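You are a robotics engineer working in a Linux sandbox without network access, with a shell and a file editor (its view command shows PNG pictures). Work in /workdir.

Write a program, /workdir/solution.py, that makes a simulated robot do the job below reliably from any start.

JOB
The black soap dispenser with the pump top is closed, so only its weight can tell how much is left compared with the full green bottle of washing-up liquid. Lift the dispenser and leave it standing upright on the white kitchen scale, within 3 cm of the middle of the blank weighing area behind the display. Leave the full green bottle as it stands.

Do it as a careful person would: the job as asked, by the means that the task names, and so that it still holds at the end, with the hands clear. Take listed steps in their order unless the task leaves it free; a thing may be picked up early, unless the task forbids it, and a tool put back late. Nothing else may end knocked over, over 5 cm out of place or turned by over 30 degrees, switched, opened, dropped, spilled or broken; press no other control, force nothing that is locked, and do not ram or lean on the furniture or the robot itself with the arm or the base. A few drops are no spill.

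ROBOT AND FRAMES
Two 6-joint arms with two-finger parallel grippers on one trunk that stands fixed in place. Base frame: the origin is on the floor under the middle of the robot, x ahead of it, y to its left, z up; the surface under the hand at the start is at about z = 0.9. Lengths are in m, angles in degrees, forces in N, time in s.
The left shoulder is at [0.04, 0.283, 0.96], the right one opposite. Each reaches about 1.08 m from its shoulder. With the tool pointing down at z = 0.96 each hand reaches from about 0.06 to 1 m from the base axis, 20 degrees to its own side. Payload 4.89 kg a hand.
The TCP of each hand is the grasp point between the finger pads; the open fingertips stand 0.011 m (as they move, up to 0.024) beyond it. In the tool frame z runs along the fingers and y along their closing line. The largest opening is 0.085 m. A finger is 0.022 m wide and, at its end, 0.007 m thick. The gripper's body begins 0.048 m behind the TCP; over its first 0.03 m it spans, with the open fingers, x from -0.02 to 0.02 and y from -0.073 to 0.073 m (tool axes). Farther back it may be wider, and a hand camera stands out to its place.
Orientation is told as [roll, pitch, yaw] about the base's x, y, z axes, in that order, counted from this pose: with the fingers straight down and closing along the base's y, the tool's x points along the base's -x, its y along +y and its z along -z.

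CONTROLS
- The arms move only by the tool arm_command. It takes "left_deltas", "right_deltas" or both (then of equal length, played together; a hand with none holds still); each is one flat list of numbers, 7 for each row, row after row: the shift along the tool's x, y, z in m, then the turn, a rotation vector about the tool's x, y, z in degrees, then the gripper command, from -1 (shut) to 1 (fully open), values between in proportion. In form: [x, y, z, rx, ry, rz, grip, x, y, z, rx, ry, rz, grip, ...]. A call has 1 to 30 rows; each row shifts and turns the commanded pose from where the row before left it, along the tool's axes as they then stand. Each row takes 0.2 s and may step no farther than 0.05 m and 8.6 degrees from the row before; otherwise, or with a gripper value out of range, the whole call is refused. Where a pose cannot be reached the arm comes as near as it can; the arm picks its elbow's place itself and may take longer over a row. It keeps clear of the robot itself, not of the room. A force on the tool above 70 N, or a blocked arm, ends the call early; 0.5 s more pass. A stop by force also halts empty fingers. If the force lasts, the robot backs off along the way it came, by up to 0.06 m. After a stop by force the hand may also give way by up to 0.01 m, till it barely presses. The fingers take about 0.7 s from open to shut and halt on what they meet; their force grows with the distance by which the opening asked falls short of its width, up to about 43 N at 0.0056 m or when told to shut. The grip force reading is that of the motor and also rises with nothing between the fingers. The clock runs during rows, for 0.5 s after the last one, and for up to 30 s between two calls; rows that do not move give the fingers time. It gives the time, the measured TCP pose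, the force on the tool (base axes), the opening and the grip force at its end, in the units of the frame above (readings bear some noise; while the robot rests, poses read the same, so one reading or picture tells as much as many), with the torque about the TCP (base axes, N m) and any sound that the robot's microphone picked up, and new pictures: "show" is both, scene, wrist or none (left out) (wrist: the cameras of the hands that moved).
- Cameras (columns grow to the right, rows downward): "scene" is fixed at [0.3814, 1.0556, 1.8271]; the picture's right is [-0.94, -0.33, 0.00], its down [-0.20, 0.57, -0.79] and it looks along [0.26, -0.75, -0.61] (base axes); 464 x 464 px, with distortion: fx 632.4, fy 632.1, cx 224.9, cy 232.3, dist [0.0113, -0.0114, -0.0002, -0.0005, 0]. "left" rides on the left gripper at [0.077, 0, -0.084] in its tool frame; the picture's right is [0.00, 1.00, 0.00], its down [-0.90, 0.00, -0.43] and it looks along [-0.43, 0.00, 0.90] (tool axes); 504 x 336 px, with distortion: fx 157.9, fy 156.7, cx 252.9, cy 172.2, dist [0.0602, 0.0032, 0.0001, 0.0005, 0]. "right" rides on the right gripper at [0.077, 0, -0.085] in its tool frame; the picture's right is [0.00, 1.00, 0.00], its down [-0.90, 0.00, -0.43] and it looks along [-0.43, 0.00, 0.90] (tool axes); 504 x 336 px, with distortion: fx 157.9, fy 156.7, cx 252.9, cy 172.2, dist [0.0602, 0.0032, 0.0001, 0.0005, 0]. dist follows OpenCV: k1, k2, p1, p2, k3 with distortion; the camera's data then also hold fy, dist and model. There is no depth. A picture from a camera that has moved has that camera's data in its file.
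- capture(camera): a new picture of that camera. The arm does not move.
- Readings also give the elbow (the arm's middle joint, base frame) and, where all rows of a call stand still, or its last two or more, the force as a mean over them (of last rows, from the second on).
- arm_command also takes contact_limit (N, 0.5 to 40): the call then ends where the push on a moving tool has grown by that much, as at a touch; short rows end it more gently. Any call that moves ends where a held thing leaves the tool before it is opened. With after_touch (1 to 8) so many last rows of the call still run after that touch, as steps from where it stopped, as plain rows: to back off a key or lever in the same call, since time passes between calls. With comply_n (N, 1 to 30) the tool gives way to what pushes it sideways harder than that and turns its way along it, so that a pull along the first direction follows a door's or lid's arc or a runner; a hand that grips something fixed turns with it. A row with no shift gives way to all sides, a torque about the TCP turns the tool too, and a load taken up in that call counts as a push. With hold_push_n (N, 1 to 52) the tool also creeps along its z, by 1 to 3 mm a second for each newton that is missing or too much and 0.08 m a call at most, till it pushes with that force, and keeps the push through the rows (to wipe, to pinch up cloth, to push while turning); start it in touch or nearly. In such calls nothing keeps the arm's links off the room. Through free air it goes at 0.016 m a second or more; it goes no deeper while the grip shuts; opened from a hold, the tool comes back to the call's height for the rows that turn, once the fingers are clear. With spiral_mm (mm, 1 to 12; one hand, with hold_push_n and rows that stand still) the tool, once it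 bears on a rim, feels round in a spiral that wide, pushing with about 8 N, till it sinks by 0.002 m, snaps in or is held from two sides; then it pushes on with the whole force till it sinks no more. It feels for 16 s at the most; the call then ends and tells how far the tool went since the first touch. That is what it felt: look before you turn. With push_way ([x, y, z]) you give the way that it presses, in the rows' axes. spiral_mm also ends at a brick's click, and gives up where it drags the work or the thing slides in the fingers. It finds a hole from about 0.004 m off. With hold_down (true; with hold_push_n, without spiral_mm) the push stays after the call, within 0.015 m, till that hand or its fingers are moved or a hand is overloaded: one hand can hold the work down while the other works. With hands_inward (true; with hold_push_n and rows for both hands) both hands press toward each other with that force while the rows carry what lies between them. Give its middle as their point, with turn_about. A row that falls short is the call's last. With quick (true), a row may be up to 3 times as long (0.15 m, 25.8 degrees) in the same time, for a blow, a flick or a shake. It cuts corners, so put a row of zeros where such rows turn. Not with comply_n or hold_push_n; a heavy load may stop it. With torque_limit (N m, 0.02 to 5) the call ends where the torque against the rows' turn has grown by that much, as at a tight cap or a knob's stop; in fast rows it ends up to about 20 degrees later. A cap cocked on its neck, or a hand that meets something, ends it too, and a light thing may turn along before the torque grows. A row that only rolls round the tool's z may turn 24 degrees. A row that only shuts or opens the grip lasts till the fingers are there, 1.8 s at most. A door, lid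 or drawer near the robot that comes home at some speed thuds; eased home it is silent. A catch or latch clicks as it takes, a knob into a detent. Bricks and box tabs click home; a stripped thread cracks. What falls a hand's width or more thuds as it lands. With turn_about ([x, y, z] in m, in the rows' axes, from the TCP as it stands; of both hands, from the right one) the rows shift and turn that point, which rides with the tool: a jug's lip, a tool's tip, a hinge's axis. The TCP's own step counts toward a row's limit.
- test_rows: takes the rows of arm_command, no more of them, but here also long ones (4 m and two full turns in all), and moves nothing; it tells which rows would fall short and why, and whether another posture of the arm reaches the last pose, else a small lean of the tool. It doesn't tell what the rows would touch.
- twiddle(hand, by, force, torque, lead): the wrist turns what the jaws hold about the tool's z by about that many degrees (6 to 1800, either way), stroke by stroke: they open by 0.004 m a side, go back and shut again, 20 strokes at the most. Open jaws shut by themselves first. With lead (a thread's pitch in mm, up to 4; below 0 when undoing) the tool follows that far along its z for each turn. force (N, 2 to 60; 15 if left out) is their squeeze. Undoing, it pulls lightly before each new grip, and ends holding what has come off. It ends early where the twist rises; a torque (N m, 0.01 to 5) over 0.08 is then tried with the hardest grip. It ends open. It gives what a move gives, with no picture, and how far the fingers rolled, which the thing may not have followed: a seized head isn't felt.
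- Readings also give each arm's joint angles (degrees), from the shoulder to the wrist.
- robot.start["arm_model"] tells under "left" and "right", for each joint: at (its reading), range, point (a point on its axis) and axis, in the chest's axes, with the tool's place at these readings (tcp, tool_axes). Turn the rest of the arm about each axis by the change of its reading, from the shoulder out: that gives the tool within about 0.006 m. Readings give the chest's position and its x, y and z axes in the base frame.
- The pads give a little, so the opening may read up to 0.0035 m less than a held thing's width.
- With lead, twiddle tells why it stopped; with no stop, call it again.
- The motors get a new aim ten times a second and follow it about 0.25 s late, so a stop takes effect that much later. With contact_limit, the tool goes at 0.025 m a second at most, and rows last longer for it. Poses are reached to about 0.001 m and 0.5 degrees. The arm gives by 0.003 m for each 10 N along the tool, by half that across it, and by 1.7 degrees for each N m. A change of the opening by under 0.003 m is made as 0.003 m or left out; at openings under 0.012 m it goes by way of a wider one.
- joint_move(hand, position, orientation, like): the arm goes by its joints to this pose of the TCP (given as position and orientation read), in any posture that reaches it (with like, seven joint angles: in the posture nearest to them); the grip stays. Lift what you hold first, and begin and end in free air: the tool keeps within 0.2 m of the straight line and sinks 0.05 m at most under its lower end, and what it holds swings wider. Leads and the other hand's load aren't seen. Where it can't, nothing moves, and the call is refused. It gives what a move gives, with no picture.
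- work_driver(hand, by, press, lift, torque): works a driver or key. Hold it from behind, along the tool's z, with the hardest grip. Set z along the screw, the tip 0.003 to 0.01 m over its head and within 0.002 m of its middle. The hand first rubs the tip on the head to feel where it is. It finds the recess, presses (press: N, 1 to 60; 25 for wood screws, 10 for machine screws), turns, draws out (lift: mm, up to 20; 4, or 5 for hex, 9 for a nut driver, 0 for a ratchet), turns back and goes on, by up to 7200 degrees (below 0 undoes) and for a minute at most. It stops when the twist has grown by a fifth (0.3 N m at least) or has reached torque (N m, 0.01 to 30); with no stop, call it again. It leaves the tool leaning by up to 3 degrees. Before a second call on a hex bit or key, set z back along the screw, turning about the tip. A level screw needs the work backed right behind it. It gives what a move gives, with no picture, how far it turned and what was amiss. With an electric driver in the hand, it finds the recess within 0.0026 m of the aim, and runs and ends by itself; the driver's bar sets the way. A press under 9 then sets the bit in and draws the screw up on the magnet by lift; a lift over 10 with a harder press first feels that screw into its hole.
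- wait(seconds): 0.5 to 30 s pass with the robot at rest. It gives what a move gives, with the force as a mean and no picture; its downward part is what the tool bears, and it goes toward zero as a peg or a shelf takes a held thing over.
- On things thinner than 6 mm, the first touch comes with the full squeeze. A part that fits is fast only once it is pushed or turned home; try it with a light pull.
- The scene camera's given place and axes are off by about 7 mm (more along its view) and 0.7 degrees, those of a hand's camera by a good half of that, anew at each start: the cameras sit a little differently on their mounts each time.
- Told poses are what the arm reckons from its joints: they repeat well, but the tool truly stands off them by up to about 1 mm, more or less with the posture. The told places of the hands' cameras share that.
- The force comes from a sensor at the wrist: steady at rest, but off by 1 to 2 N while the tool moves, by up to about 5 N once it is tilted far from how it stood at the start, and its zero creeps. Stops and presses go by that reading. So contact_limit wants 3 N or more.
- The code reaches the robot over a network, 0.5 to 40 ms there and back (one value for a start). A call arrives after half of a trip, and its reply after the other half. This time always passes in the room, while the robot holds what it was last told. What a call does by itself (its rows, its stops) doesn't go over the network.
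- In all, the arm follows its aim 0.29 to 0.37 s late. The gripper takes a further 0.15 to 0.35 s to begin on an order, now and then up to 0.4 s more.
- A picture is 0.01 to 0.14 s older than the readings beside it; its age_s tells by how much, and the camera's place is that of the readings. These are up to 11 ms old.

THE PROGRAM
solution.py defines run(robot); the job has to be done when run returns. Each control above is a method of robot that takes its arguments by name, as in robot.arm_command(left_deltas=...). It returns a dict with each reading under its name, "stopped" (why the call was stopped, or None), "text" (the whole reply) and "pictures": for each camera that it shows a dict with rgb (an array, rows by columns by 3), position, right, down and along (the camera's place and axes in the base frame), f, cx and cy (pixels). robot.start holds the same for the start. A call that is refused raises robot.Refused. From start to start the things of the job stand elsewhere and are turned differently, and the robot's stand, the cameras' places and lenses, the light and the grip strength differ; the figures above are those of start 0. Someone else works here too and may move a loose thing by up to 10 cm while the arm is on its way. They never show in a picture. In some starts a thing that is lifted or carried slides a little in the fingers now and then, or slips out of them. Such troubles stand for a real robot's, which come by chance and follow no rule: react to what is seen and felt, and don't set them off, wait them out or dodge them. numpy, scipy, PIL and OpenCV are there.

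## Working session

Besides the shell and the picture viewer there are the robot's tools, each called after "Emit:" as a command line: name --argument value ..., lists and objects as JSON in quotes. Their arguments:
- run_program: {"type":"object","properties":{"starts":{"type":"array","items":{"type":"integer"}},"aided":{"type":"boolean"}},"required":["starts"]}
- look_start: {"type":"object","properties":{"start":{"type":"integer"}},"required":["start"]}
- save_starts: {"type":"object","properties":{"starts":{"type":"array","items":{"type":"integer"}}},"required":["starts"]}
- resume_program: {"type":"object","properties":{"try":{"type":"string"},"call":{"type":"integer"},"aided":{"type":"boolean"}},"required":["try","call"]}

Start 0 reads:
time_s: 0.0
left_position: [0.5172, 0.2172, 1.2141]
left_orientation: [0.0, 0.0, 0.0]
left_wrist_force: [0.0, 0.0, 0.0]
left_ft_torque: [0.0, 0.0, 0.0]
left_opening: 0.0851
left_gripper_force: 0.1
left_joint angles: [8.4, -0.5, 0.0, 80.1, 79.6, 90.0, 8.4]
left_elbow: [0.0551, 0.4141, 1.3851]
right_position: [0.5761, -0.206, 1.1677]
right_orientation: [0.0, 0.0, 0.0]
right_wrist_force: [0.0, 0.0, 0.0]
right_ft_torque: [0.0, 0.0, 0.0]
right_opening: 0.0851
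right_gripper_force: 0.0
right_joint angles: [8.6, 7.0, 0.0, 79.0, 85.9, 90.0, 8.6]
right_elbow: [0.1099, -0.4049, 1.382]
chest position: [-0.0001, -0.0002, 0.9602]
chest axes: [[1.0, -0.0002, 0.0], [0.0002, 1.0, 0.0], [0.0, 0.0, 1.0]]
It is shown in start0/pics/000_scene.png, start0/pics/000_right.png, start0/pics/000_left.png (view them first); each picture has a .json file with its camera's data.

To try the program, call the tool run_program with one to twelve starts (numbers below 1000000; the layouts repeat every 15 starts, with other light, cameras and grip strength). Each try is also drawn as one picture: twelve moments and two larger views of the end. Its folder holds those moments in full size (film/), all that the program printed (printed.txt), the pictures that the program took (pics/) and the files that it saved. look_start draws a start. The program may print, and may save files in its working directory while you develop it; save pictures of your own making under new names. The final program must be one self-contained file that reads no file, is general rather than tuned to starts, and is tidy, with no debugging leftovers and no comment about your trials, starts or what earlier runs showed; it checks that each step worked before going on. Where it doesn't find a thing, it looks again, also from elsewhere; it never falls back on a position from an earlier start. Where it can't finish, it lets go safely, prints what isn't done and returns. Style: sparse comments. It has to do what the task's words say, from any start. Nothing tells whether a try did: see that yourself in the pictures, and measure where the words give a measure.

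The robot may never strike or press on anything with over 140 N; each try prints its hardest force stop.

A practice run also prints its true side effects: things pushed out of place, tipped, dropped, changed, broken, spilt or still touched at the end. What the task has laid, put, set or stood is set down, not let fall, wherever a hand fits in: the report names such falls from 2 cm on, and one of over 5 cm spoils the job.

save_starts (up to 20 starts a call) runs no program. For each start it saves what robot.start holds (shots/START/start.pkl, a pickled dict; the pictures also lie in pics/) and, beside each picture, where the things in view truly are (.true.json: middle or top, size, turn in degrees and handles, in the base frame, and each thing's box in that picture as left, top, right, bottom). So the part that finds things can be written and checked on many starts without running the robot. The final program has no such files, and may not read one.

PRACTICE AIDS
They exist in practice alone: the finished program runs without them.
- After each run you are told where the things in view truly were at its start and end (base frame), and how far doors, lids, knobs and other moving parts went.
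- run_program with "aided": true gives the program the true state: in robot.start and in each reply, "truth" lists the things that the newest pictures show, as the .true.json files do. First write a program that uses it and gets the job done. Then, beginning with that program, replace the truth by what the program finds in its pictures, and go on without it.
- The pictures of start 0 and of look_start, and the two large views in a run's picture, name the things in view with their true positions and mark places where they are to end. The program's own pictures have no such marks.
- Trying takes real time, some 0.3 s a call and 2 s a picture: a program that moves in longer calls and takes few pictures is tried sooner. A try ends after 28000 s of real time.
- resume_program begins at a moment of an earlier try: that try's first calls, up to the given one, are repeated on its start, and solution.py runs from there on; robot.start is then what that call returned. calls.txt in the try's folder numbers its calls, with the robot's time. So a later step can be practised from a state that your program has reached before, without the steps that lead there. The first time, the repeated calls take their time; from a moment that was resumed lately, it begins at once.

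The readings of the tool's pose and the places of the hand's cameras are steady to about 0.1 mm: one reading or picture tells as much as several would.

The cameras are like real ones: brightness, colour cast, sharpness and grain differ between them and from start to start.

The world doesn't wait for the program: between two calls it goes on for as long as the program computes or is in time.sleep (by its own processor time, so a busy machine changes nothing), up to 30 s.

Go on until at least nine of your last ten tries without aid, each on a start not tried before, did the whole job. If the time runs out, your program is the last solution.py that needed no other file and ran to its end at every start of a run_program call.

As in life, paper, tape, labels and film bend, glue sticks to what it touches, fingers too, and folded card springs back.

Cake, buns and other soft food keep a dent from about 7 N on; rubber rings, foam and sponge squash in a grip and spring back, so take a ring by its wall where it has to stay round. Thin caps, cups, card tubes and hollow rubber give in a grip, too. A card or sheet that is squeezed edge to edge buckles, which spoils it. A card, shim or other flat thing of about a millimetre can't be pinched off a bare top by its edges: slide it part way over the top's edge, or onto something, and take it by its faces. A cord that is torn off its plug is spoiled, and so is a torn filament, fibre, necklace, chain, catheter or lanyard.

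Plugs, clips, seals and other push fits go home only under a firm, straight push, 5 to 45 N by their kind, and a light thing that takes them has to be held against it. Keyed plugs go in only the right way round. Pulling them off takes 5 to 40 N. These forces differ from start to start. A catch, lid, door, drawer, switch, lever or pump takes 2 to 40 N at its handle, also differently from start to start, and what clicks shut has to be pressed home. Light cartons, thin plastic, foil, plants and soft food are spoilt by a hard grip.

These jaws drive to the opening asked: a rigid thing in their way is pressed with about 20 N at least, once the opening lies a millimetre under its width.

```bash
cd /workdir; ls -laR . | head -50; for f in start0/pics/*.json; do echo $f; cat $f; echo; done; nproc; python3 -V; pip list 2>/dev/null | head -50
```

```text
.:
total 16
drwxr-xr-x  4 agent agent 4096 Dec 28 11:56 .
drwxr-xr-x 22 root  root  4096 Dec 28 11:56 ..
drwxr-xr-x  2 agent agent 4096 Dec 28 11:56 pics
drwxr-xr-x  3 agent agent 4096 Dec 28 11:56 start0

./pics:
total 8
drwxr-xr-x 2 agent agent 4096 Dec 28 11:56 .
drwxr-xr-x 4 agent agent 4096 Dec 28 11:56 ..

./start0:
total 12
drwxr-xr-x 3 agent agent 4096 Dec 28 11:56 .
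drwxr-xr-x 4 agent agent 4096 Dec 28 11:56 ..
drwxr-xr-x 2 agent agent 4096 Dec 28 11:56 pics

./start0/pics:
total 848
drwxr-xr-x 2 agent agent   4096 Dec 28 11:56 .
drwxr-xr-x 3 agent agent   4096 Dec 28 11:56 ..
-rw-r--r-- 1 agent agent    274 Jan  1  1970 000_left.json
-rw-r--r-- 1 agent agent 251537 Jan  1  1970 000_left.png
-rw-r--r-- 1 agent agent    275 Jan  1  1970 000_right.json
-rw-r--r-- 1 agent agent 227987 Jan  1  1970 000_right.png
-rw-r--r-- 1 agent agent    278 Jan  1  1970 000_scene.json
-rw-r--r-- 1 agent agent 364068 Jan  1  1970 000_scene.png
start0/pics/000_left.json
{"position": [0.4406, 0.2175, 1.2978], "right": [-0.0003, 1.0, -0.0019], "down": [0.9025, 0.0011, 0.4308], "along": [0.4308, -0.0016, -0.9025], "f": 157.9, "cx": 252.9, "cy": 172.2, "fy": 156.7, "dist": [0.0602, 0.0032, 0.0001, 0.0005, 0], "model": "radial", "age_s": 0.119}
start0/pics/000_right.json
{"position": [0.4994, -0.2068, 1.2513], "right": [-0.0009, 1.0, -0.0016], "down": [0.9028, 0.0015, 0.4301], "along": [0.4301, -0.0011, -0.9028], "f": 157.9, "cx": 252.9, "cy": 172.2, "fy": 156.7, "dist": [0.0602, 0.0032, 0.0001, 0.0005, 0], "model": "radial", "age_s": 0.103}
start0/pics/000_scene.json
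{"position": [0.3814, 1.0556, 1.8271], "right": [-0.9447, -0.328, 0.0], "down": [-0.1995, 0.5745, -0.7938], "along": [0.2604, -0.7499, -0.6082], "f": 632.4, "cx": 224.9, "cy": 232.3, "fy": 632.1, "dist": [0.0113, -0.0114, -0.0002, -0.0005, 0], "model": "radial", "age_s": 0.117}
2
Python 3.13.15
```

View /workdir/start0/pics/000_scene.png

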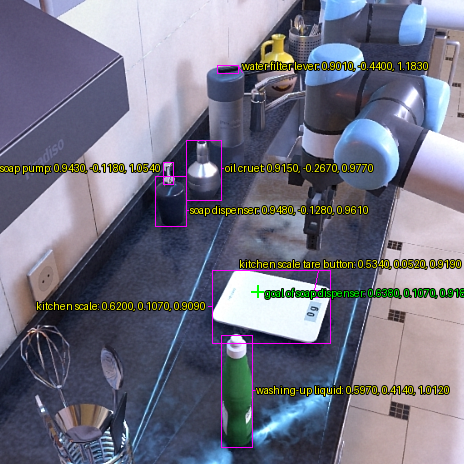

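View /workdir/start0/pics/000_right.png

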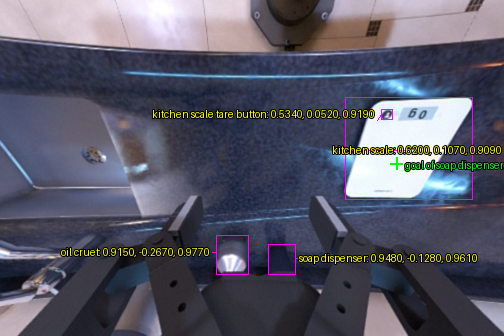

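View /workdir/start0/pics/000_left.png

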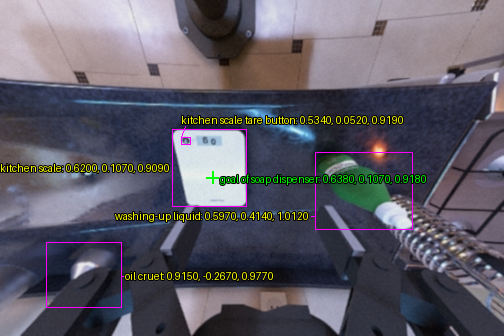

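Emit:
save_starts --starts '[0,1,2,3,4,5,6,7,8,9,10,11,12,13,14]'

```text
shots/0: start.pkl, pics/000_scene.true.json, pics/000_right.true.json, pics/000_left.true.json
shots/1: start.pkl, pics/000_scene.true.json, pics/000_right.true.json, pics/000_left.true.json
shots/2: start.pkl, pics/000_scene.true.json, pics/000_right.true.json, pics/000_left.true.json
shots/3: start.pkl, pics/000_scene.true.json, pics/000_right.true.json, pics/000_left.true.json
shots/4: start.pkl, pics/000_scene.true.json, pics/000_right.true.json, pics/000_left.true.json
shots/5: start.pkl, pics/000_scene.true.json, pics/000_right.true.json, pics/000_left.true.json
shots/6: start.pkl, pics/000_scene.true.json, pics/000_right.true.json, pics/000_left.true.json
shots/7: start.pkl, pics/000_scene.true.json, pics/000_right.true.json, pics/000_left.true.json
shots/8: start.pkl, pics/000_scene.true.json, pics/000_right.true.json, pics/000_left.true.json
shots/9: start.pkl, pics/000_scene.true.json, pics/000_right.true.json, pics/000_left.true.json
shots/10: start.pkl, pics/000_scene.true.json, pics/000_right.true.json, pics/000_left.true.json
shots/11: start.pkl, pics/000_scene.true.json, pics/000_right.true.json, pics/000_left.true.json
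shots/12: start.pkl, pics/000_scene.true.json, pics/000_right.true.json, pics/000_left.true.json
shots/13: start.pkl, pics/000_scene.true.json, pics/000_right.true.json, pics/000_left.true.json
shots/14: start.pkl, pics/000_scene.true.json, pics/000_right.true.json, pics/000_left.true.json
```

```bash
cd /workdir; ls -R shots/0; cat shots/0/pics/000_scene.true.json; echo; python3 -c "
import pickle
s=pickle.load(open('shots/0/start.pkl','rb'))
for k,v in s.items():
    if k=='pictures':
        for c,p in v.items(): print(c,{a:(b if a!='rgb' else (b.shape,b.dtype)) for a,b in p.items()})
    else: print(k,repr(v))
"; python3 -c "
import numpy,scipy,cv2,PIL;print(numpy.__version__,scipy.__version__,cv2.__version__,PIL.__version__)
import matplotlib"; free -g
```

```text
shots/0:
pics
start.pkl

shots/0/pics:
000_left.json
000_left.png
000_left.true.json
000_right.json
000_right.png
000_right.true.json
000_scene.json
000_scene.png
000_scene.true.json
{"time_s": 0.0, "things": [{"name": "soap dispenser", "centre": [0.948, -0.128, 0.961], "size": [0.074, 0.074, 0.122], "yaw": -154.0, "tilt": 0, "foot_top_z": [0.9, 1.022], "box": [155, 176, 186, 226]}, {"name": "kitchen scale pan", "top": [0.638, 0.107, 0.918], "size": [0.146, 0.14], "yaw": -90.0}, {"name": "washing-up liquid", "centre": [0.597, 0.414, 1.012], "size": [0.078, 0.05, 0.225], "yaw": -67.0, "tilt": 0, "foot_top_z": [0.9, 1.125], "box": [221, 335, 252, 447]}, {"name": "kitchen scale", "centre": [0.62, 0.107, 0.909], "size": [0.17, 0.22, 0.018], "yaw": -90.0, "tilt": 0, "foot_top_z": [0.9, 0.918], "box": [212, 270, 330, 343]}, {"name": "kitchen scale tare button", "centre": [0.534, 0.052, 0.919], "handles": [[0.534, 0.052, 0.921]], "moves": "slides", "axis": [0.0, 0.0, -1.0], "now": -0.0, "shut_open": [0.0, 0.002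], "box": [314, 290, 323, 297]}, {"name": "soap pump", "centre": [0.943, -0.118, 1.054], "handles": [[0.948, -0.128, 1.065]], "moves": "slides", "axis": [0.0, 0.0, -1.0], "now": -0.0, "shut_open": [0.0, 0.018], "box": [163, 162, 173, 184]}, {"name": "water filter lever", "centre": [0.901, -0.44, 1.183], "handles": [[0.887, -0.451, 1.183]], "moves": "turns", "axis": [0.0, 0.0, 1.0], "pivot": [0.907, -0.435, 1.18], "now": 0.0, "shut_open": [0.0, 80.0], "box": [217, 65, 238, 73]}, {"name": "oil cruet", "centre": [0.915, -0.267, 0.977], "size": [0.092, 0.092, 0.155], "yaw": -90.0, "tilt": 0, "foot_top_z": [0.9, 1.055], "box": [186, 140, 221, 200]}]}
stopped None
text 'time_s: 0.0\nleft_position: [0.5172, 0.2172, 1.2141]\nleft_orientation: [0.0, 0.0, 0.0]\nleft_wrist_force: [0.0, 0.0, 0.0]\nleft_ft_torque: [0.0, 0.0, 0.0]\nleft_opening: 0.0851\nleft_gripper_force: 0.1\nleft_joint angles: [8.4, -0.5, 0.0, 80.1, 79.6, 90.0, 8.4]\nleft_elbow: [0.0551, 0.4141, 1.3851]\nright_position: [0.5761, -0.206, 1.1677]\nright_orientation: [0.0, 0.0, 0.0]\nright_wrist_force: [0.0, 0.0, 0.0]\nright_ft_torque: [0.0, 0.0, 0.0]\nright_opening: 0.0851\nright_gripper_force: 0.0\nright_joint angles: [8.6, 7.0, 0.0, 79.0, 85.9, 90.0, 8.6]\nright_elbow: [0.1099, -0.4049, 1.382]\nchest position: [-0.0001, -0.0002, 0.9602]\nchest axes: [[1.0, -0.0002, 0.0], [0.0002, 1.0, 0.0], [0.0, 0.0, 1.0]]'
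time_s 0.0
left_position [0.5172, 0.2172, 1.2141]
left_orientation [0.0, 0.0, 0.0]
left_wrist_force [0.0, 0.0, 0.0]
left_ft_torque [0.0, 0.0, 0.0]
left_opening 0.0851
left_gripper_force 0.1
left_joint angles [8.4, -0.5, 0.0, 80.1, 79.6, 90.0, 8.4]
left_elbow [0.0551, 0.4141, 1.3851]
right_position [0.5761, -0.206, 1.1677]
right_orientation [0.0, 0.0, 0.0]
right_wrist_force [0.0, 0.0, 0.0]
right_ft_torque [0.0, 0.0, 0.0]
right_opening 0.0851
right_gripper_force 0.0
right_joint angles [8.6, 7.0, 0.0, 79.0, 85.9, 90.0, 8.6]
right_elbow [0.1099, -0.4049, 1.382]
chest position [-0.0001, -0.0002, 0.9602]
chest axes [[1.0, -0.0002, 0.0], [0.0002, 1.0, 0.0], [0.0, 0.0, 1.0]]
scene {'position': array([0.3814, 1.0556, 1.8271]), 'right': array([-0.9447, -0.328 ,  0.    ]), 'down': array([-0.1995,  0.5745, -0.7938]), 'along': array([ 0.2604, -0.7499, -0.6082]), 'f': 632.4, 'cx': 224.9, 'cy': 232.3, 'fy': 632.1, 'dist': array([ 0.0113, -0.0114, -0.0002, -0.0005,  0.    ]), 'model': 'radial', 'age_s': 0.117, 'rgb': ((464, 464, 3), dtype('uint8'))}
right {'position': array([ 0.4994, -0.2068,  1.2513]), 'right': array([-9.0e-04,  1.0e+00, -1.6e-03]), 'down': array([0.9028, 0.0015, 0.4301]), 'along': array([ 0.4301, -0.0011, -0.9028]), 'f': 157.9, 'cx': 252.9, 'cy': 172.2, 'fy': 156.7, 'dist': array([0.0602, 0.0032, 0.0001, 0.0005, 0.    ]), 'model': 'radial', 'age_s': 0.103, 'rgb': ((336, 504, 3), dtype('uint8'))}
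left {'position': array([0.4406, 0.2175, 1.2978]), 'right': array([-3.0e-04,  1.0e+00, -1.9e-03]), 'down': array([0.9025, 0.0011, 0.4308]), 'along': array([ 0.4308, -0.0016, -0.9025]), 'f': 157.9, 'cx': 252.9, 'cy': 172.2, 'fy': 156.7, 'dist': array([0.0602, 0.0032, 0.0001, 0.0005, 0.    ]), 'model': 'radial', 'age_s': 0.119, 'rgb': ((336, 504, 3), dtype('uint8'))}
arm_model {'left': {'at': [8.38, -0.54, 0.0, 80.09, 79.6, 89.98, 8.35], 'range': [[-170.0, 170.0], [-95.0, 112.0], [0.0, 0.0], [2.0, 164.0], [-66.0, 273.0], [-170.0, 170.0], [-175.0, 175.0]], 'point': [[0.06, 0.42, 0.0], [0.0399, 0.2835, 0.0], [0.0399, 0.2835, 0.0], [0.0551, 0.4137, 0.425], [0.4364, 0.3574, 0.496], [0.4179, 0.2318, 0.496], [0.5169, 0.2172, 0.3961]], 'axis': [[0.0, 0.0, -1.0], [0.1458, 0.9893, 0.0], [0.0, 0.0, 0.0], [0.1458, 0.9893, 0.0], [-0.1458, -0.9893, 0.0], [0.9893, -0.1458, 0.0008], [-0.0007, 0.0004, 1.0]], 'slides': [False, False, False, False, False, False, False], 'tcp': [0.517, 0.2171, 0.2541], 'tool_axes': [[-1.0, 0.0006, -0.0007], [0.0006, 1.0, -0.0004], [0.0007, -0.0004, -1.0]]}, 'right': {'at': [8.64, 6.96, 0.0, 78.99, 85.95, 90.01, 8.64], 'range': [[-170.0, 170.0], [-95.0, 112.0], [0.0, 0.0], [2.0, 164.0], [-66.0, 273.0], [-170.0, 170.0], [-175.0, 175.0]], 'point': [[0.06, -0.42, 0.0], [0.0393, -0.2836, 0.0], [0.0393, -0.2836, 0.0], [0.1099, -0.4054, 0.4219], [0.4964, -0.3466, 0.4496], [0.4774, -0.2211, 0.4496], [0.5762, -0.2061, 0.3496]], 'axis': [[0.0, 0.0, 1.0], [-0.1501, 0.9887, 0.0], [0.0, 0.0, 0.0], [-0.1501, 0.9887, 0.0], [0.1501, -0.9887, 0.0], [-0.9887, -0.1501, 0.0], [0.0, -0.0002, -1.0]], 'slides': [False, False, False, False, False, False, False], 'tcp': [0.5763, -0.2061, 0.2075], 'tool_axes': [[-1.0, 0.0001, 0.0], [0.0001, 1.0, -0.0002], [0.0, -0.0002, -1.0]]}}
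2.3.5 1.16.1 4.12.0 12.3.0
               total        used        free      shared  buff/cache   available
Mem:               3           0           3           0           0           3
Swap:              0           0           0Traceback (most recent call last):
  File "<string>", line 3, in <module>
    import matplotlib
ModuleNotFoundError: No module named 'matplotlib'
```

```bash
cd /workdir; mkdir -p dev; cat > dev/overview.py <<'E'
import pickle,json,numpy as np,cv2
rows=[]
for i in range(15):
    s=pickle.load(open(f'shots/{i}/start.pkl','rb'))
    T={}
    for c in ['scene','left','right']:
        for t in json.load(open(f'shots/{i}/pics/000_{c}.true.json'))['things']: T.setdefault(t['name'],t)
    print(i,s['left_position'],s['right_position'],s['left_orientation'],s['right_orientation'],s['pictures']['scene']['position'],s['pictures']['scene']['along'],s['pictures']['scene']['f'],s['pictures']['scene']['rgb'].shape,s['pictures']['left']['f'],s['pictures']['left']['rgb'].shape)
    for n,t in T.items():
        print('    ',n,t.get('centre',t.get('top')),t.get('size'),t.get('yaw'),t.get('foot_top_z'))
    rows.append(cv2.resize(s['pictures']['scene']['rgb'],(464,464)))
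rows.append(rows[0]*0)
for k in range(2):
    im=np.vstack([np.hstack(rows[8*k+4*r:8*k+4*r+4]) for r in range(2)])
    cv2.imwrite(f'dev/ov{k}.png',im[:,:,::-1])
E
python3 dev/overview.py
```

```text
0 [0.5172, 0.2172, 1.2141] [0.5761, -0.206, 1.1677] [0.0, 0.0, 0.0] [0.0, 0.0, 0.0] [0.3814 1.0556 1.8271] [ 0.2604 -0.7499 -0.6082] 632.4 (464, 464, 3) 157.9 (336, 504, 3)
     soap dispenser [0.948, -0.128, 0.961] [0.074, 0.074, 0.122] -154.0 [0.9, 1.022]
     kitchen scale pan [0.638, 0.107, 0.918] [0.146, 0.14] -90.0 None
     washing-up liquid [0.597, 0.414, 1.012] [0.078, 0.05, 0.225] -67.0 [0.9, 1.125]
     kitchen scale [0.62, 0.107, 0.909] [0.17, 0.22, 0.018] -90.0 [0.9, 0.918]
     kitchen scale tare button [0.534, 0.052, 0.919] None None None
     soap pump [0.943, -0.118, 1.054] None None None
     water filter lever [0.901, -0.44, 1.183] None None None
     oil cruet [0.915, -0.267, 0.977] [0.092, 0.092, 0.155] -90.0 [0.9, 1.055]
1 [0.5256, 0.1932, 1.1816] [0.5164, -0.2191, 1.1794] [0.1, 0.1, -0.1] [0.0, 0.0, -0.1] [0.2931 1.1487 2.3165] [ 0.1887 -0.6291 -0.754 ] 632.4 (464, 464, 3) 157.9 (336, 504, 3)
     soap dispenser [0.932, -0.128, 0.961] [0.074, 0.074, 0.122] 112.0 [0.9, 1.022]
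     kitchen scale pan [0.638, 0.089, 0.918] [0.146, 0.14] -90.0 None
     washing-up liquid [0.607, 0.463, 1.012] [0.078, 0.05, 0.225] 119.0 [0.9, 1.125]
     kitchen scale [0.62, 0.089, 0.909] [0.17, 0.22, 0.018] -90.0 [0.9, 0.918]
     kitchen scale tare button [0.534, 0.034, 0.919] None None None
     water filter lever [0.901, -0.39, 1.183] None None None
2 [0.5037, 0.2453, 1.2113] [0.4644, -0.097, 1.1587] [0.0, 0.0, 0.0] [0.0, 0.0, 0.0] [ 0.656  -0.3947  1.597 ] [-0.1574  0.6932 -0.7034] 549.2 (464, 464, 3) 157.9 (336, 504, 3)
     soap dispenser [0.683, -0.044, 0.961] [0.074, 0.074, 0.122] -96.0 [0.9, 1.022]
     kitchen scale pan [0.588, 0.217, 0.918] [0.146, 0.14] -90.0 None
     washing-up liquid [0.559, 0.53, 1.012] [0.078, 0.05, 0.225] 90.0 [0.9, 1.125]
     soap pump [0.672, -0.043, 1.054] None None None
     kitchen scale tare button [0.484, 0.162, 0.919] None None None
     kitchen scale [0.57, 0.217, 0.909] [0.17, 0.22, 0.018] -90.0 [0.9, 0.918]
3 [0.5092, 0.2334, 1.154] [0.4424, -0.1735, 1.2178] [0.0, 0.0, 0.0] [0.0, -0.1, -0.1] [0.5352 0.6174 1.7538] [ 0.1337 -0.5833 -0.8012] 521.4 (464, 464, 3) 157.9 (336, 504, 3)
     soap dispenser [0.822, -0.108, 0.961] [0.074, 0.074, 0.122] -68.0 [0.9, 1.022]
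     kitchen scale pan [0.608, 0.12, 0.918] [0.146, 0.14] -90.0 None
     washing-up liquid [0.612, 0.387, 1.012] [0.078, 0.05, 0.225] -82.0 [0.9, 1.125]
     kitchen scale [0.59, 0.12, 0.909] [0.17, 0.22, 0.018] -90.0 [0.9, 0.918]
     kitchen scale tare button [0.504, 0.065, 0.919] None None None
     soap pump [0.812, -0.112, 1.054] None None None
4 [0.5217, 0.2055, 1.1796] [0.5337, -0.1707, 1.1735] [0.0, -0.1, 0.0] [0.0, -0.1, 0.0] [0.4751 0.6054 1.6774] [ 0.2906 -0.6119 -0.7356] 547.6 (464, 464, 3) 157.9 (336, 504, 3)
     soap dispenser [0.908, -0.075, 0.961] [0.074, 0.074, 0.122] 125.0 [0.9, 1.022]
     kitchen scale pan [0.688, 0.186, 0.918] [0.146, 0.14] -90.0 None
     washing-up liquid [0.682, 0.361, 1.012] [0.078, 0.05, 0.225] -14.0 [0.9, 1.125]
     kitchen scale tare button [0.584, 0.131, 0.919] None None None
     kitchen scale [0.67, 0.186, 0.909] [0.17, 0.22, 0.018] -90.0 [0.9, 0.918]
     soap pump [0.917, -0.069, 1.054] None None None
5 [0.5189, 0.2121, 1.2084] [0.5187, -0.2123, 1.215] [0.0, 0.0, -0.1] [0.0, 0.0, 0.0] [ 0.603  -0.555   1.5755] [ 0.2381  0.7685 -0.5939] 606.0 (464, 464, 3) 157.9 (336, 504, 3)
     soap dispenser [0.935, -0.09, 0.961] [0.074, 0.074, 0.122] -87.0 [0.9, 1.022]
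     kitchen scale pan [0.638, 0.175, 0.918] [0.146, 0.14] -90.0 None
     washing-up liquid [0.635, 0.513, 1.012] [0.078, 0.05, 0.225] 34.0 [0.9, 1.125]
     kitchen scale tare button [0.534, 0.12, 0.919] None None None
     kitchen scale [0.62, 0.175, 0.909] [0.17, 0.22, 0.018] -90.0 [0.9, 0.918]
6 [0.517, 0.2165, 1.1679] [0.5265, -0.2766, 1.1729] [0.0, -0.1, 0.0] [0.0, 0.0, -0.1] [0.4951 0.6244 1.6887] [ 0.2232 -0.6386 -0.7364] 508.3 (464, 464, 3) 157.9 (336, 504, 3)
     soap dispenser [0.899, -0.151, 0.961] [0.074, 0.074, 0.122] -108.0 [0.9, 1.022]
     kitchen scale pan [0.604, 0.07, 0.918] [0.146, 0.14] -90.0 None
     washing-up liquid [0.61, 0.353, 1.012] [0.078, 0.05, 0.225] -32.0 [0.9, 1.125]
     kitchen scale [0.586, 0.07, 0.909] [0.17, 0.22, 0.018] -90.0 [0.9, 0.918]
     kitchen scale tare button [0.5, 0.015, 0.919] None None None
     soap pump [0.888, -0.148, 1.054] None None None
     water filter lever [0.901, -0.44, 1.183] None None None
     oil cruet [0.881, -0.304, 0.977] [0.092, 0.092, 0.155] -90.0 [0.9, 1.055]
     serving spoon [0.724, 0.582, 1.066] [0.317, 0.05, 0.014] -119.0 [0.908, 1.224]
7 [0.5051, 0.2422, 1.2135] [0.3846, -0.5832, 1.2331] [0.0, 0.0, -0.1] [0.0, 0.0, 0.0] [ 0.4659 -0.8335  1.7406] [ 0.0927  0.7077 -0.7004] 501.6 (464, 464, 3) 157.9 (336, 504, 3)
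     soap dispenser [0.75, -0.03, 0.961] [0.074, 0.074, 0.122] 16.0 [0.9, 1.022]
     kitchen scale pan [0.688, 0.22, 0.918] [0.146, 0.14] -90.0 None
     washing-up liquid [0.644, 0.386, 1.012] [0.078, 0.05, 0.225] -91.0 [0.9, 1.125]
     kitchen scale tare button [0.584, 0.165, 0.919] None None None
     kitchen scale [0.67, 0.22, 0.909] [0.17, 0.22, 0.018] -90.0 [0.9, 0.918]
     soap pump [0.753, -0.041, 1.054] None None None
8 [0.5698, 0.3438, 1.1985] [0.5323, -0.1753, 1.1605] [0.0, 0.0, 0.1] [0.0, 0.0, 0.0] [0.5279 0.8286 1.5269] [ 0.0519 -0.8182 -0.5726] 582.9 (464, 464, 3) 157.9 (336, 504, 3)
     soap dispenser [0.864, -0.028, 0.961] [0.074, 0.074, 0.122] -70.0 [0.9, 1.022]
     kitchen scale pan [0.588, 0.238, 0.918] [0.146, 0.14] -90.0 None
     washing-up liquid [0.54, 0.435, 1.012] [0.078, 0.05, 0.225] -126.0 [0.9, 1.125]
     kitchen scale [0.57, 0.238, 0.909] [0.17, 0.22, 0.018] -90.0 [0.9, 0.918]
     kitchen scale tare button [0.484, 0.183, 0.919] None None None
     water filter lever [0.851, -0.34, 1.183] None None None
     soap pump [0.854, -0.032, 1.054] None None None
     oil cruet [0.865, -0.136, 0.977] [0.092, 0.092, 0.155] -90.0 [0.9, 1.055]
     serving spoon [0.674, 0.683, 1.066] [0.317, 0.05, 0.014] -118.0 [0.908, 1.224]
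     nylon turner [0.657, 0.713, 1.035] [0.255, 0.061, 0.014] -179.0 [0.907, 1.163]
     whisk [0.728, 0.705, 1.084] [0.354, 0.066, 0.066] -14.0 [0.904, 1.264]
     ladle [0.677, 0.74, 1.052] [0.287, 0.076, 0.026] 118.0 [0.908, 1.196]
     utensil holder [0.69, 0.715, 0.99] [0.1, 0.1, 0.18] -90.0 [0.9, 1.08]
9 [0.5416, 0.1457, 1.1387] [0.4397, -0.1778, 1.2427] [0.1, 0.1, 0.0] [0.0, 0.0, 0.0] [0.8968 0.6844 1.6161] [-0.2449 -0.7595 -0.6027] 563.3 (464, 464, 3) 157.9 (336, 504, 3)
     soap dispenser [0.911, -0.133, 0.961] [0.074, 0.074, 0.122] -136.0 [0.9, 1.022]
     kitchen scale pan [0.653, 0.07, 0.918] [0.146, 0.14] -90.0 None
     washing-up liquid [0.672, 0.295, 1.012] [0.078, 0.05, 0.225] 117.0 [0.9, 1.125]
     kitchen scale tare button [0.549, 0.015, 0.919] None None None
     kitchen scale [0.635, 0.07, 0.909] [0.17, 0.22, 0.018] -90.0 [0.9, 0.918]
10 [0.5197, 0.2108, 1.1886] [0.4413, -0.1749, 1.2316] [0.0, 0.0, 0.1] [0.0, -0.2, -0.1] [0.2374 0.7457 1.6634] [ 0.4951 -0.5575 -0.6664] 544.8 (464, 464, 3) 157.9 (336, 504, 3)
     soap dispenser [0.818, -0.071, 0.961] [0.074, 0.074, 0.122] 101.0 [0.9, 1.022]
     kitchen scale pan [0.654, 0.17, 0.918] [0.146, 0.14] -90.0 None
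     washing-up liquid [0.592, 0.532, 1.012] [0.078, 0.05, 0.225] 147.0 [0.9, 1.125]
     kitchen scale tare button [0.55, 0.115, 0.919] None None None
     kitchen scale [0.636, 0.17, 0.909] [0.17, 0.22, 0.018] -90.0 [0.9, 0.918]
     soap pump [0.829, -0.069, 1.054] None None None
11 [0.4315, 0.1962, 1.2352] [0.5367, -0.1608, 1.1803] [0.0, 0.1, 0.3] [0.0, 0.0, 0.0] [0.5213 0.8883 1.9816] [ 0.1267 -0.6273 -0.7684] 632.4 (464, 464, 3) 157.9 (336, 504, 3)
     soap dispenser [0.864, -0.084, 0.961] [0.074, 0.074, 0.122] -70.0 [0.9, 1.022]
     kitchen scale pan [0.588, 0.182, 0.918] [0.146, 0.14] -90.0 None
     washing-up liquid [0.548, 0.376, 1.012] [0.078, 0.05, 0.225] 168.0 [0.9, 1.125]
     kitchen scale tare button [0.484, 0.127, 0.919] None None None
     soap pump [0.854, -0.088, 1.054] None None None
     kitchen scale [0.57, 0.182, 0.909] [0.17, 0.22, 0.018] -90.0 [0.9, 0.918]
     water filter lever [0.851, -0.39, 1.183] None None None
     oil cruet [0.865, -0.192, 0.977] [0.092, 0.092, 0.155] -90.0 [0.9, 1.055]
12 [0.5275, 0.189, 1.1653] [0.5484, -0.2712, 1.1548] [0.0, 0.0, 0.0] [0.0, 0.0, 0.0] [0.3964 0.6849 1.7124] [ 0.3313 -0.6301 -0.7023] 494.9 (464, 464, 3) 157.9 (336, 504, 3)
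     soap dispenser [0.982, -0.2, 0.961] [0.074, 0.074, 0.122] -32.0 [0.9, 1.022]
     kitchen scale pan [0.638, 0.039, 0.918] [0.146, 0.14] -90.0 None
     washing-up liquid [0.631, 0.418, 1.012] [0.078, 0.05, 0.225] 162.0 [0.9, 1.125]
     kitchen scale [0.62, 0.039, 0.909] [0.17, 0.22, 0.018] -90.0 [0.9, 0.918]
     kitchen scale tare button [0.534, -0.016, 0.919] None None None
     water filter lever [0.901, -0.44, 1.183] None None None
     oil cruet [0.915, -0.335, 0.977] [0.092, 0.092, 0.155] -90.0 [0.9, 1.055]
     soap pump [0.976, -0.21, 1.054] None None None
13 [0.516, 0.2188, 1.1922] [0.5237, -0.1999, 1.1843] [0.0, 0.0, 0.0] [0.0, 0.0, 0.0] [0.5279 0.984  1.9265] [ 0.1375 -0.6869 -0.7136] 632.4 (464, 464, 3) 157.9 (336, 504, 3)
     soap dispenser [0.911, -0.081, 0.961] [0.074, 0.074, 0.122] -2.0 [0.9, 1.022]
     kitchen scale pan [0.606, 0.12, 0.918] [0.146, 0.14] -90.0 None
     washing-up liquid [0.611, 0.451, 1.012] [0.078, 0.05, 0.225] 21.0 [0.9, 1.125]
     kitchen scale [0.588, 0.12, 0.909] [0.17, 0.22, 0.018] -90.0 [0.9, 0.918]
     kitchen scale tare button [0.502, 0.065, 0.919] None None None
     water filter lever [0.901, -0.39, 1.183] None None None
     soap pump [0.911, -0.092, 1.054] None None None
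     oil cruet [0.883, -0.254, 0.977] [0.092, 0.092, 0.155] -90.0 [0.9, 1.055]
14 [0.5377, 0.1568, 1.1541] [0.4313, -0.1965, 1.2471] [-0.1, 0.1, 0.0] [0.0, 0.0, 0.0] [0.4083 0.7854 1.6285] [ 0.3049 -0.7062 -0.639 ] 570.6 (464, 464, 3) 157.9 (336, 504, 3)
     soap dispenser [0.748, -0.129, 0.961] [0.074, 0.074, 0.122] -169.0 [0.9, 1.022]
     kitchen scale pan [0.638, 0.087, 0.918] [0.146, 0.14] -90.0 None
     washing-up liquid [0.646, 0.453, 1.012] [0.078, 0.05, 0.225] 97.0 [0.9, 1.125]
     kitchen scale [0.62, 0.087, 0.909] [0.17, 0.22, 0.018] -90.0 [0.9, 0.918]
     kitchen scale tare button [0.534, 0.032, 0.919] None None None
     soap pump [0.746, -0.118, 1.054] None None None
```

View /workdir/dev/ov0.png

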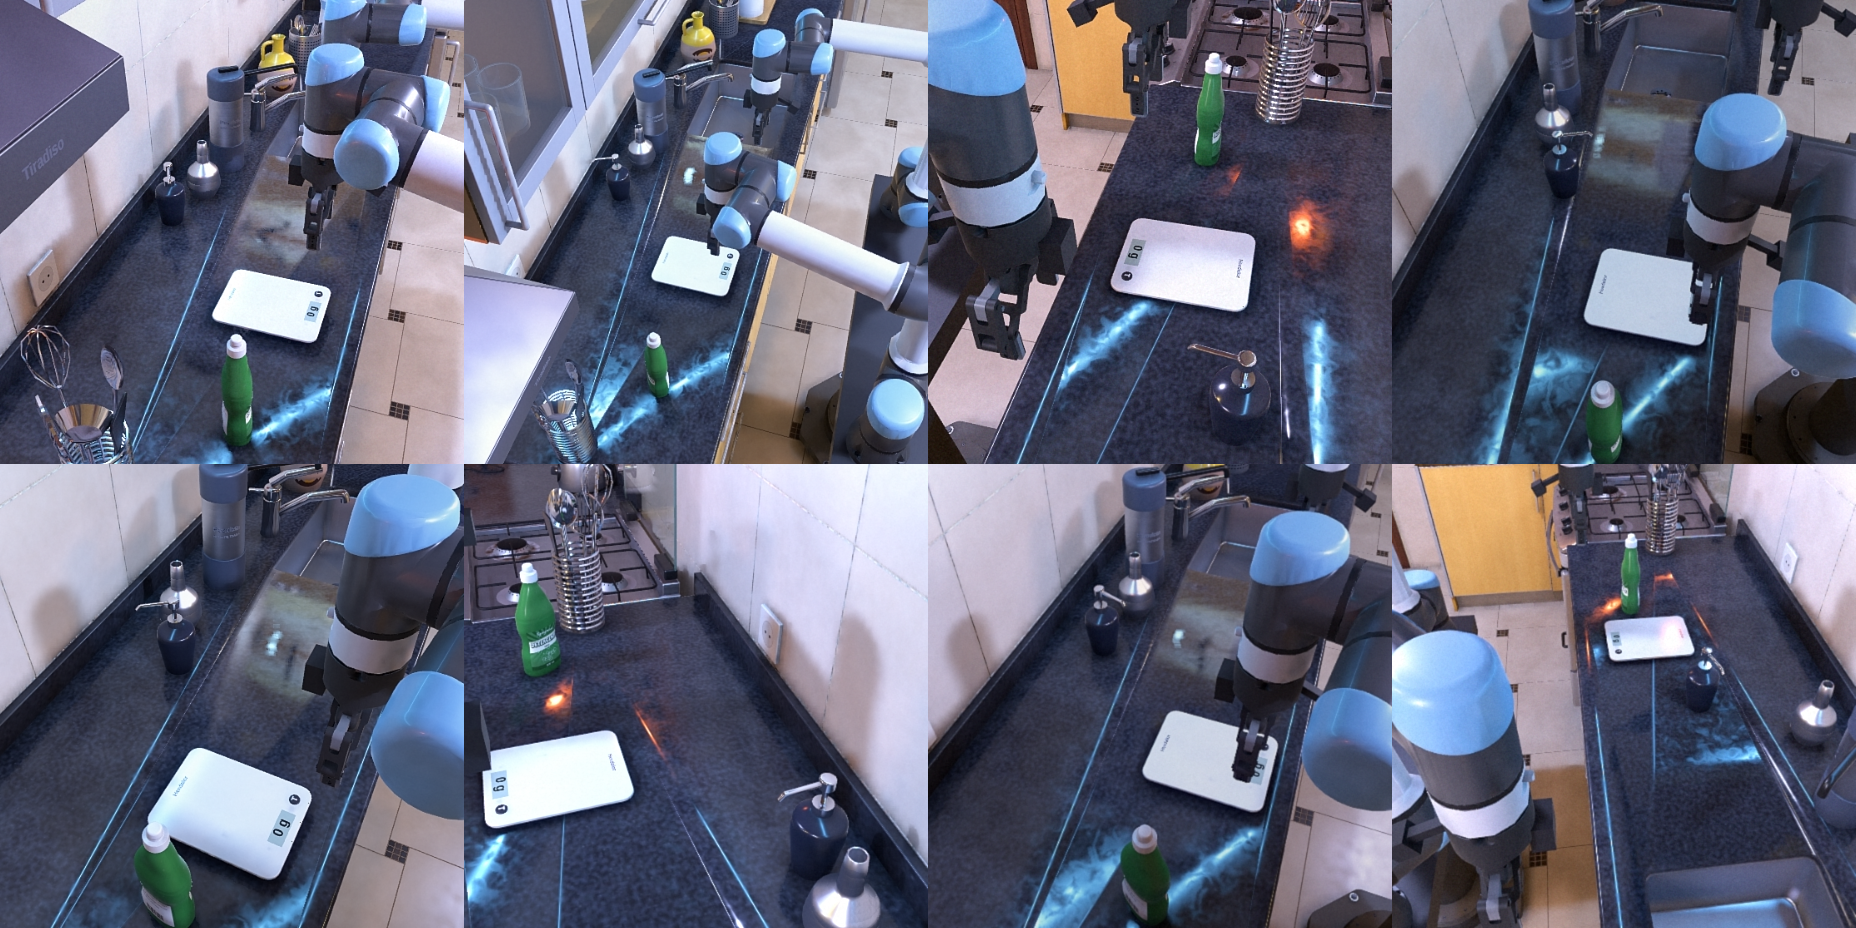

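View /workdir/dev/ov1.png

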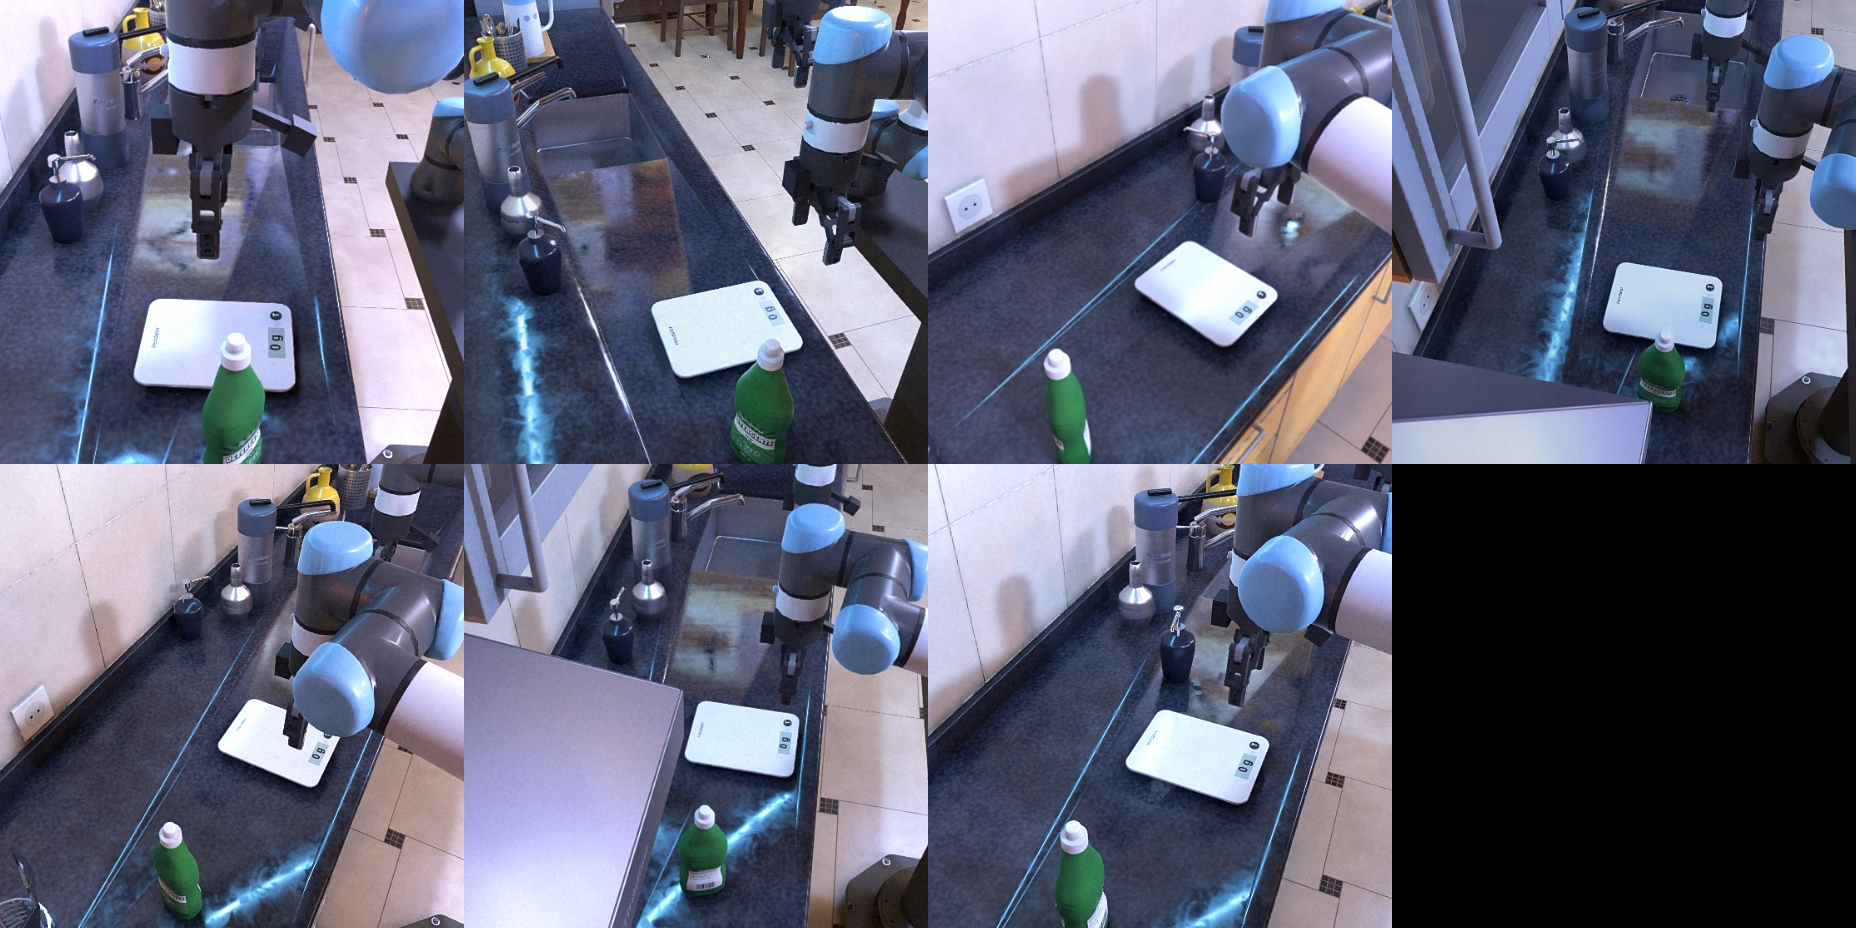

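```bash
cd /workdir; cat > dev/zoom.py <<'E'
import pickle,json,numpy as np,cv2
rows=[]
for i in range(15):
    s=pickle.load(open(f'shots/{i}/start.pkl','rb'))
    T={t['name']:t for t in json.load(open(f'shots/{i}/pics/000_scene.true.json'))['things']}
    b=T['soap dispenser']['box']
    cx,cy=(b[0]+b[2])//2,(b[1]+b[3])//2-10
    h=int((b[3]-b[1])*0.95)
    im=cv2.getRectSubPix(s['pictures']['scene']['rgb'],(2*h,2*h),(cx,cy))
    im=(255*(im/255.)**0.6).astype(np.uint8)
    rows.append(cv2.resize(im,(380,380),interpolation=cv2.INTER_CUBIC))
im=np.vstack([np.hstack(rows[5*r:5*r+5]) for r in range(3)])
cv2.imwrite(f'dev/zoom.png',im[:,:,::-1])
E
python3 dev/zoom.py
```

```text
(no output)
```

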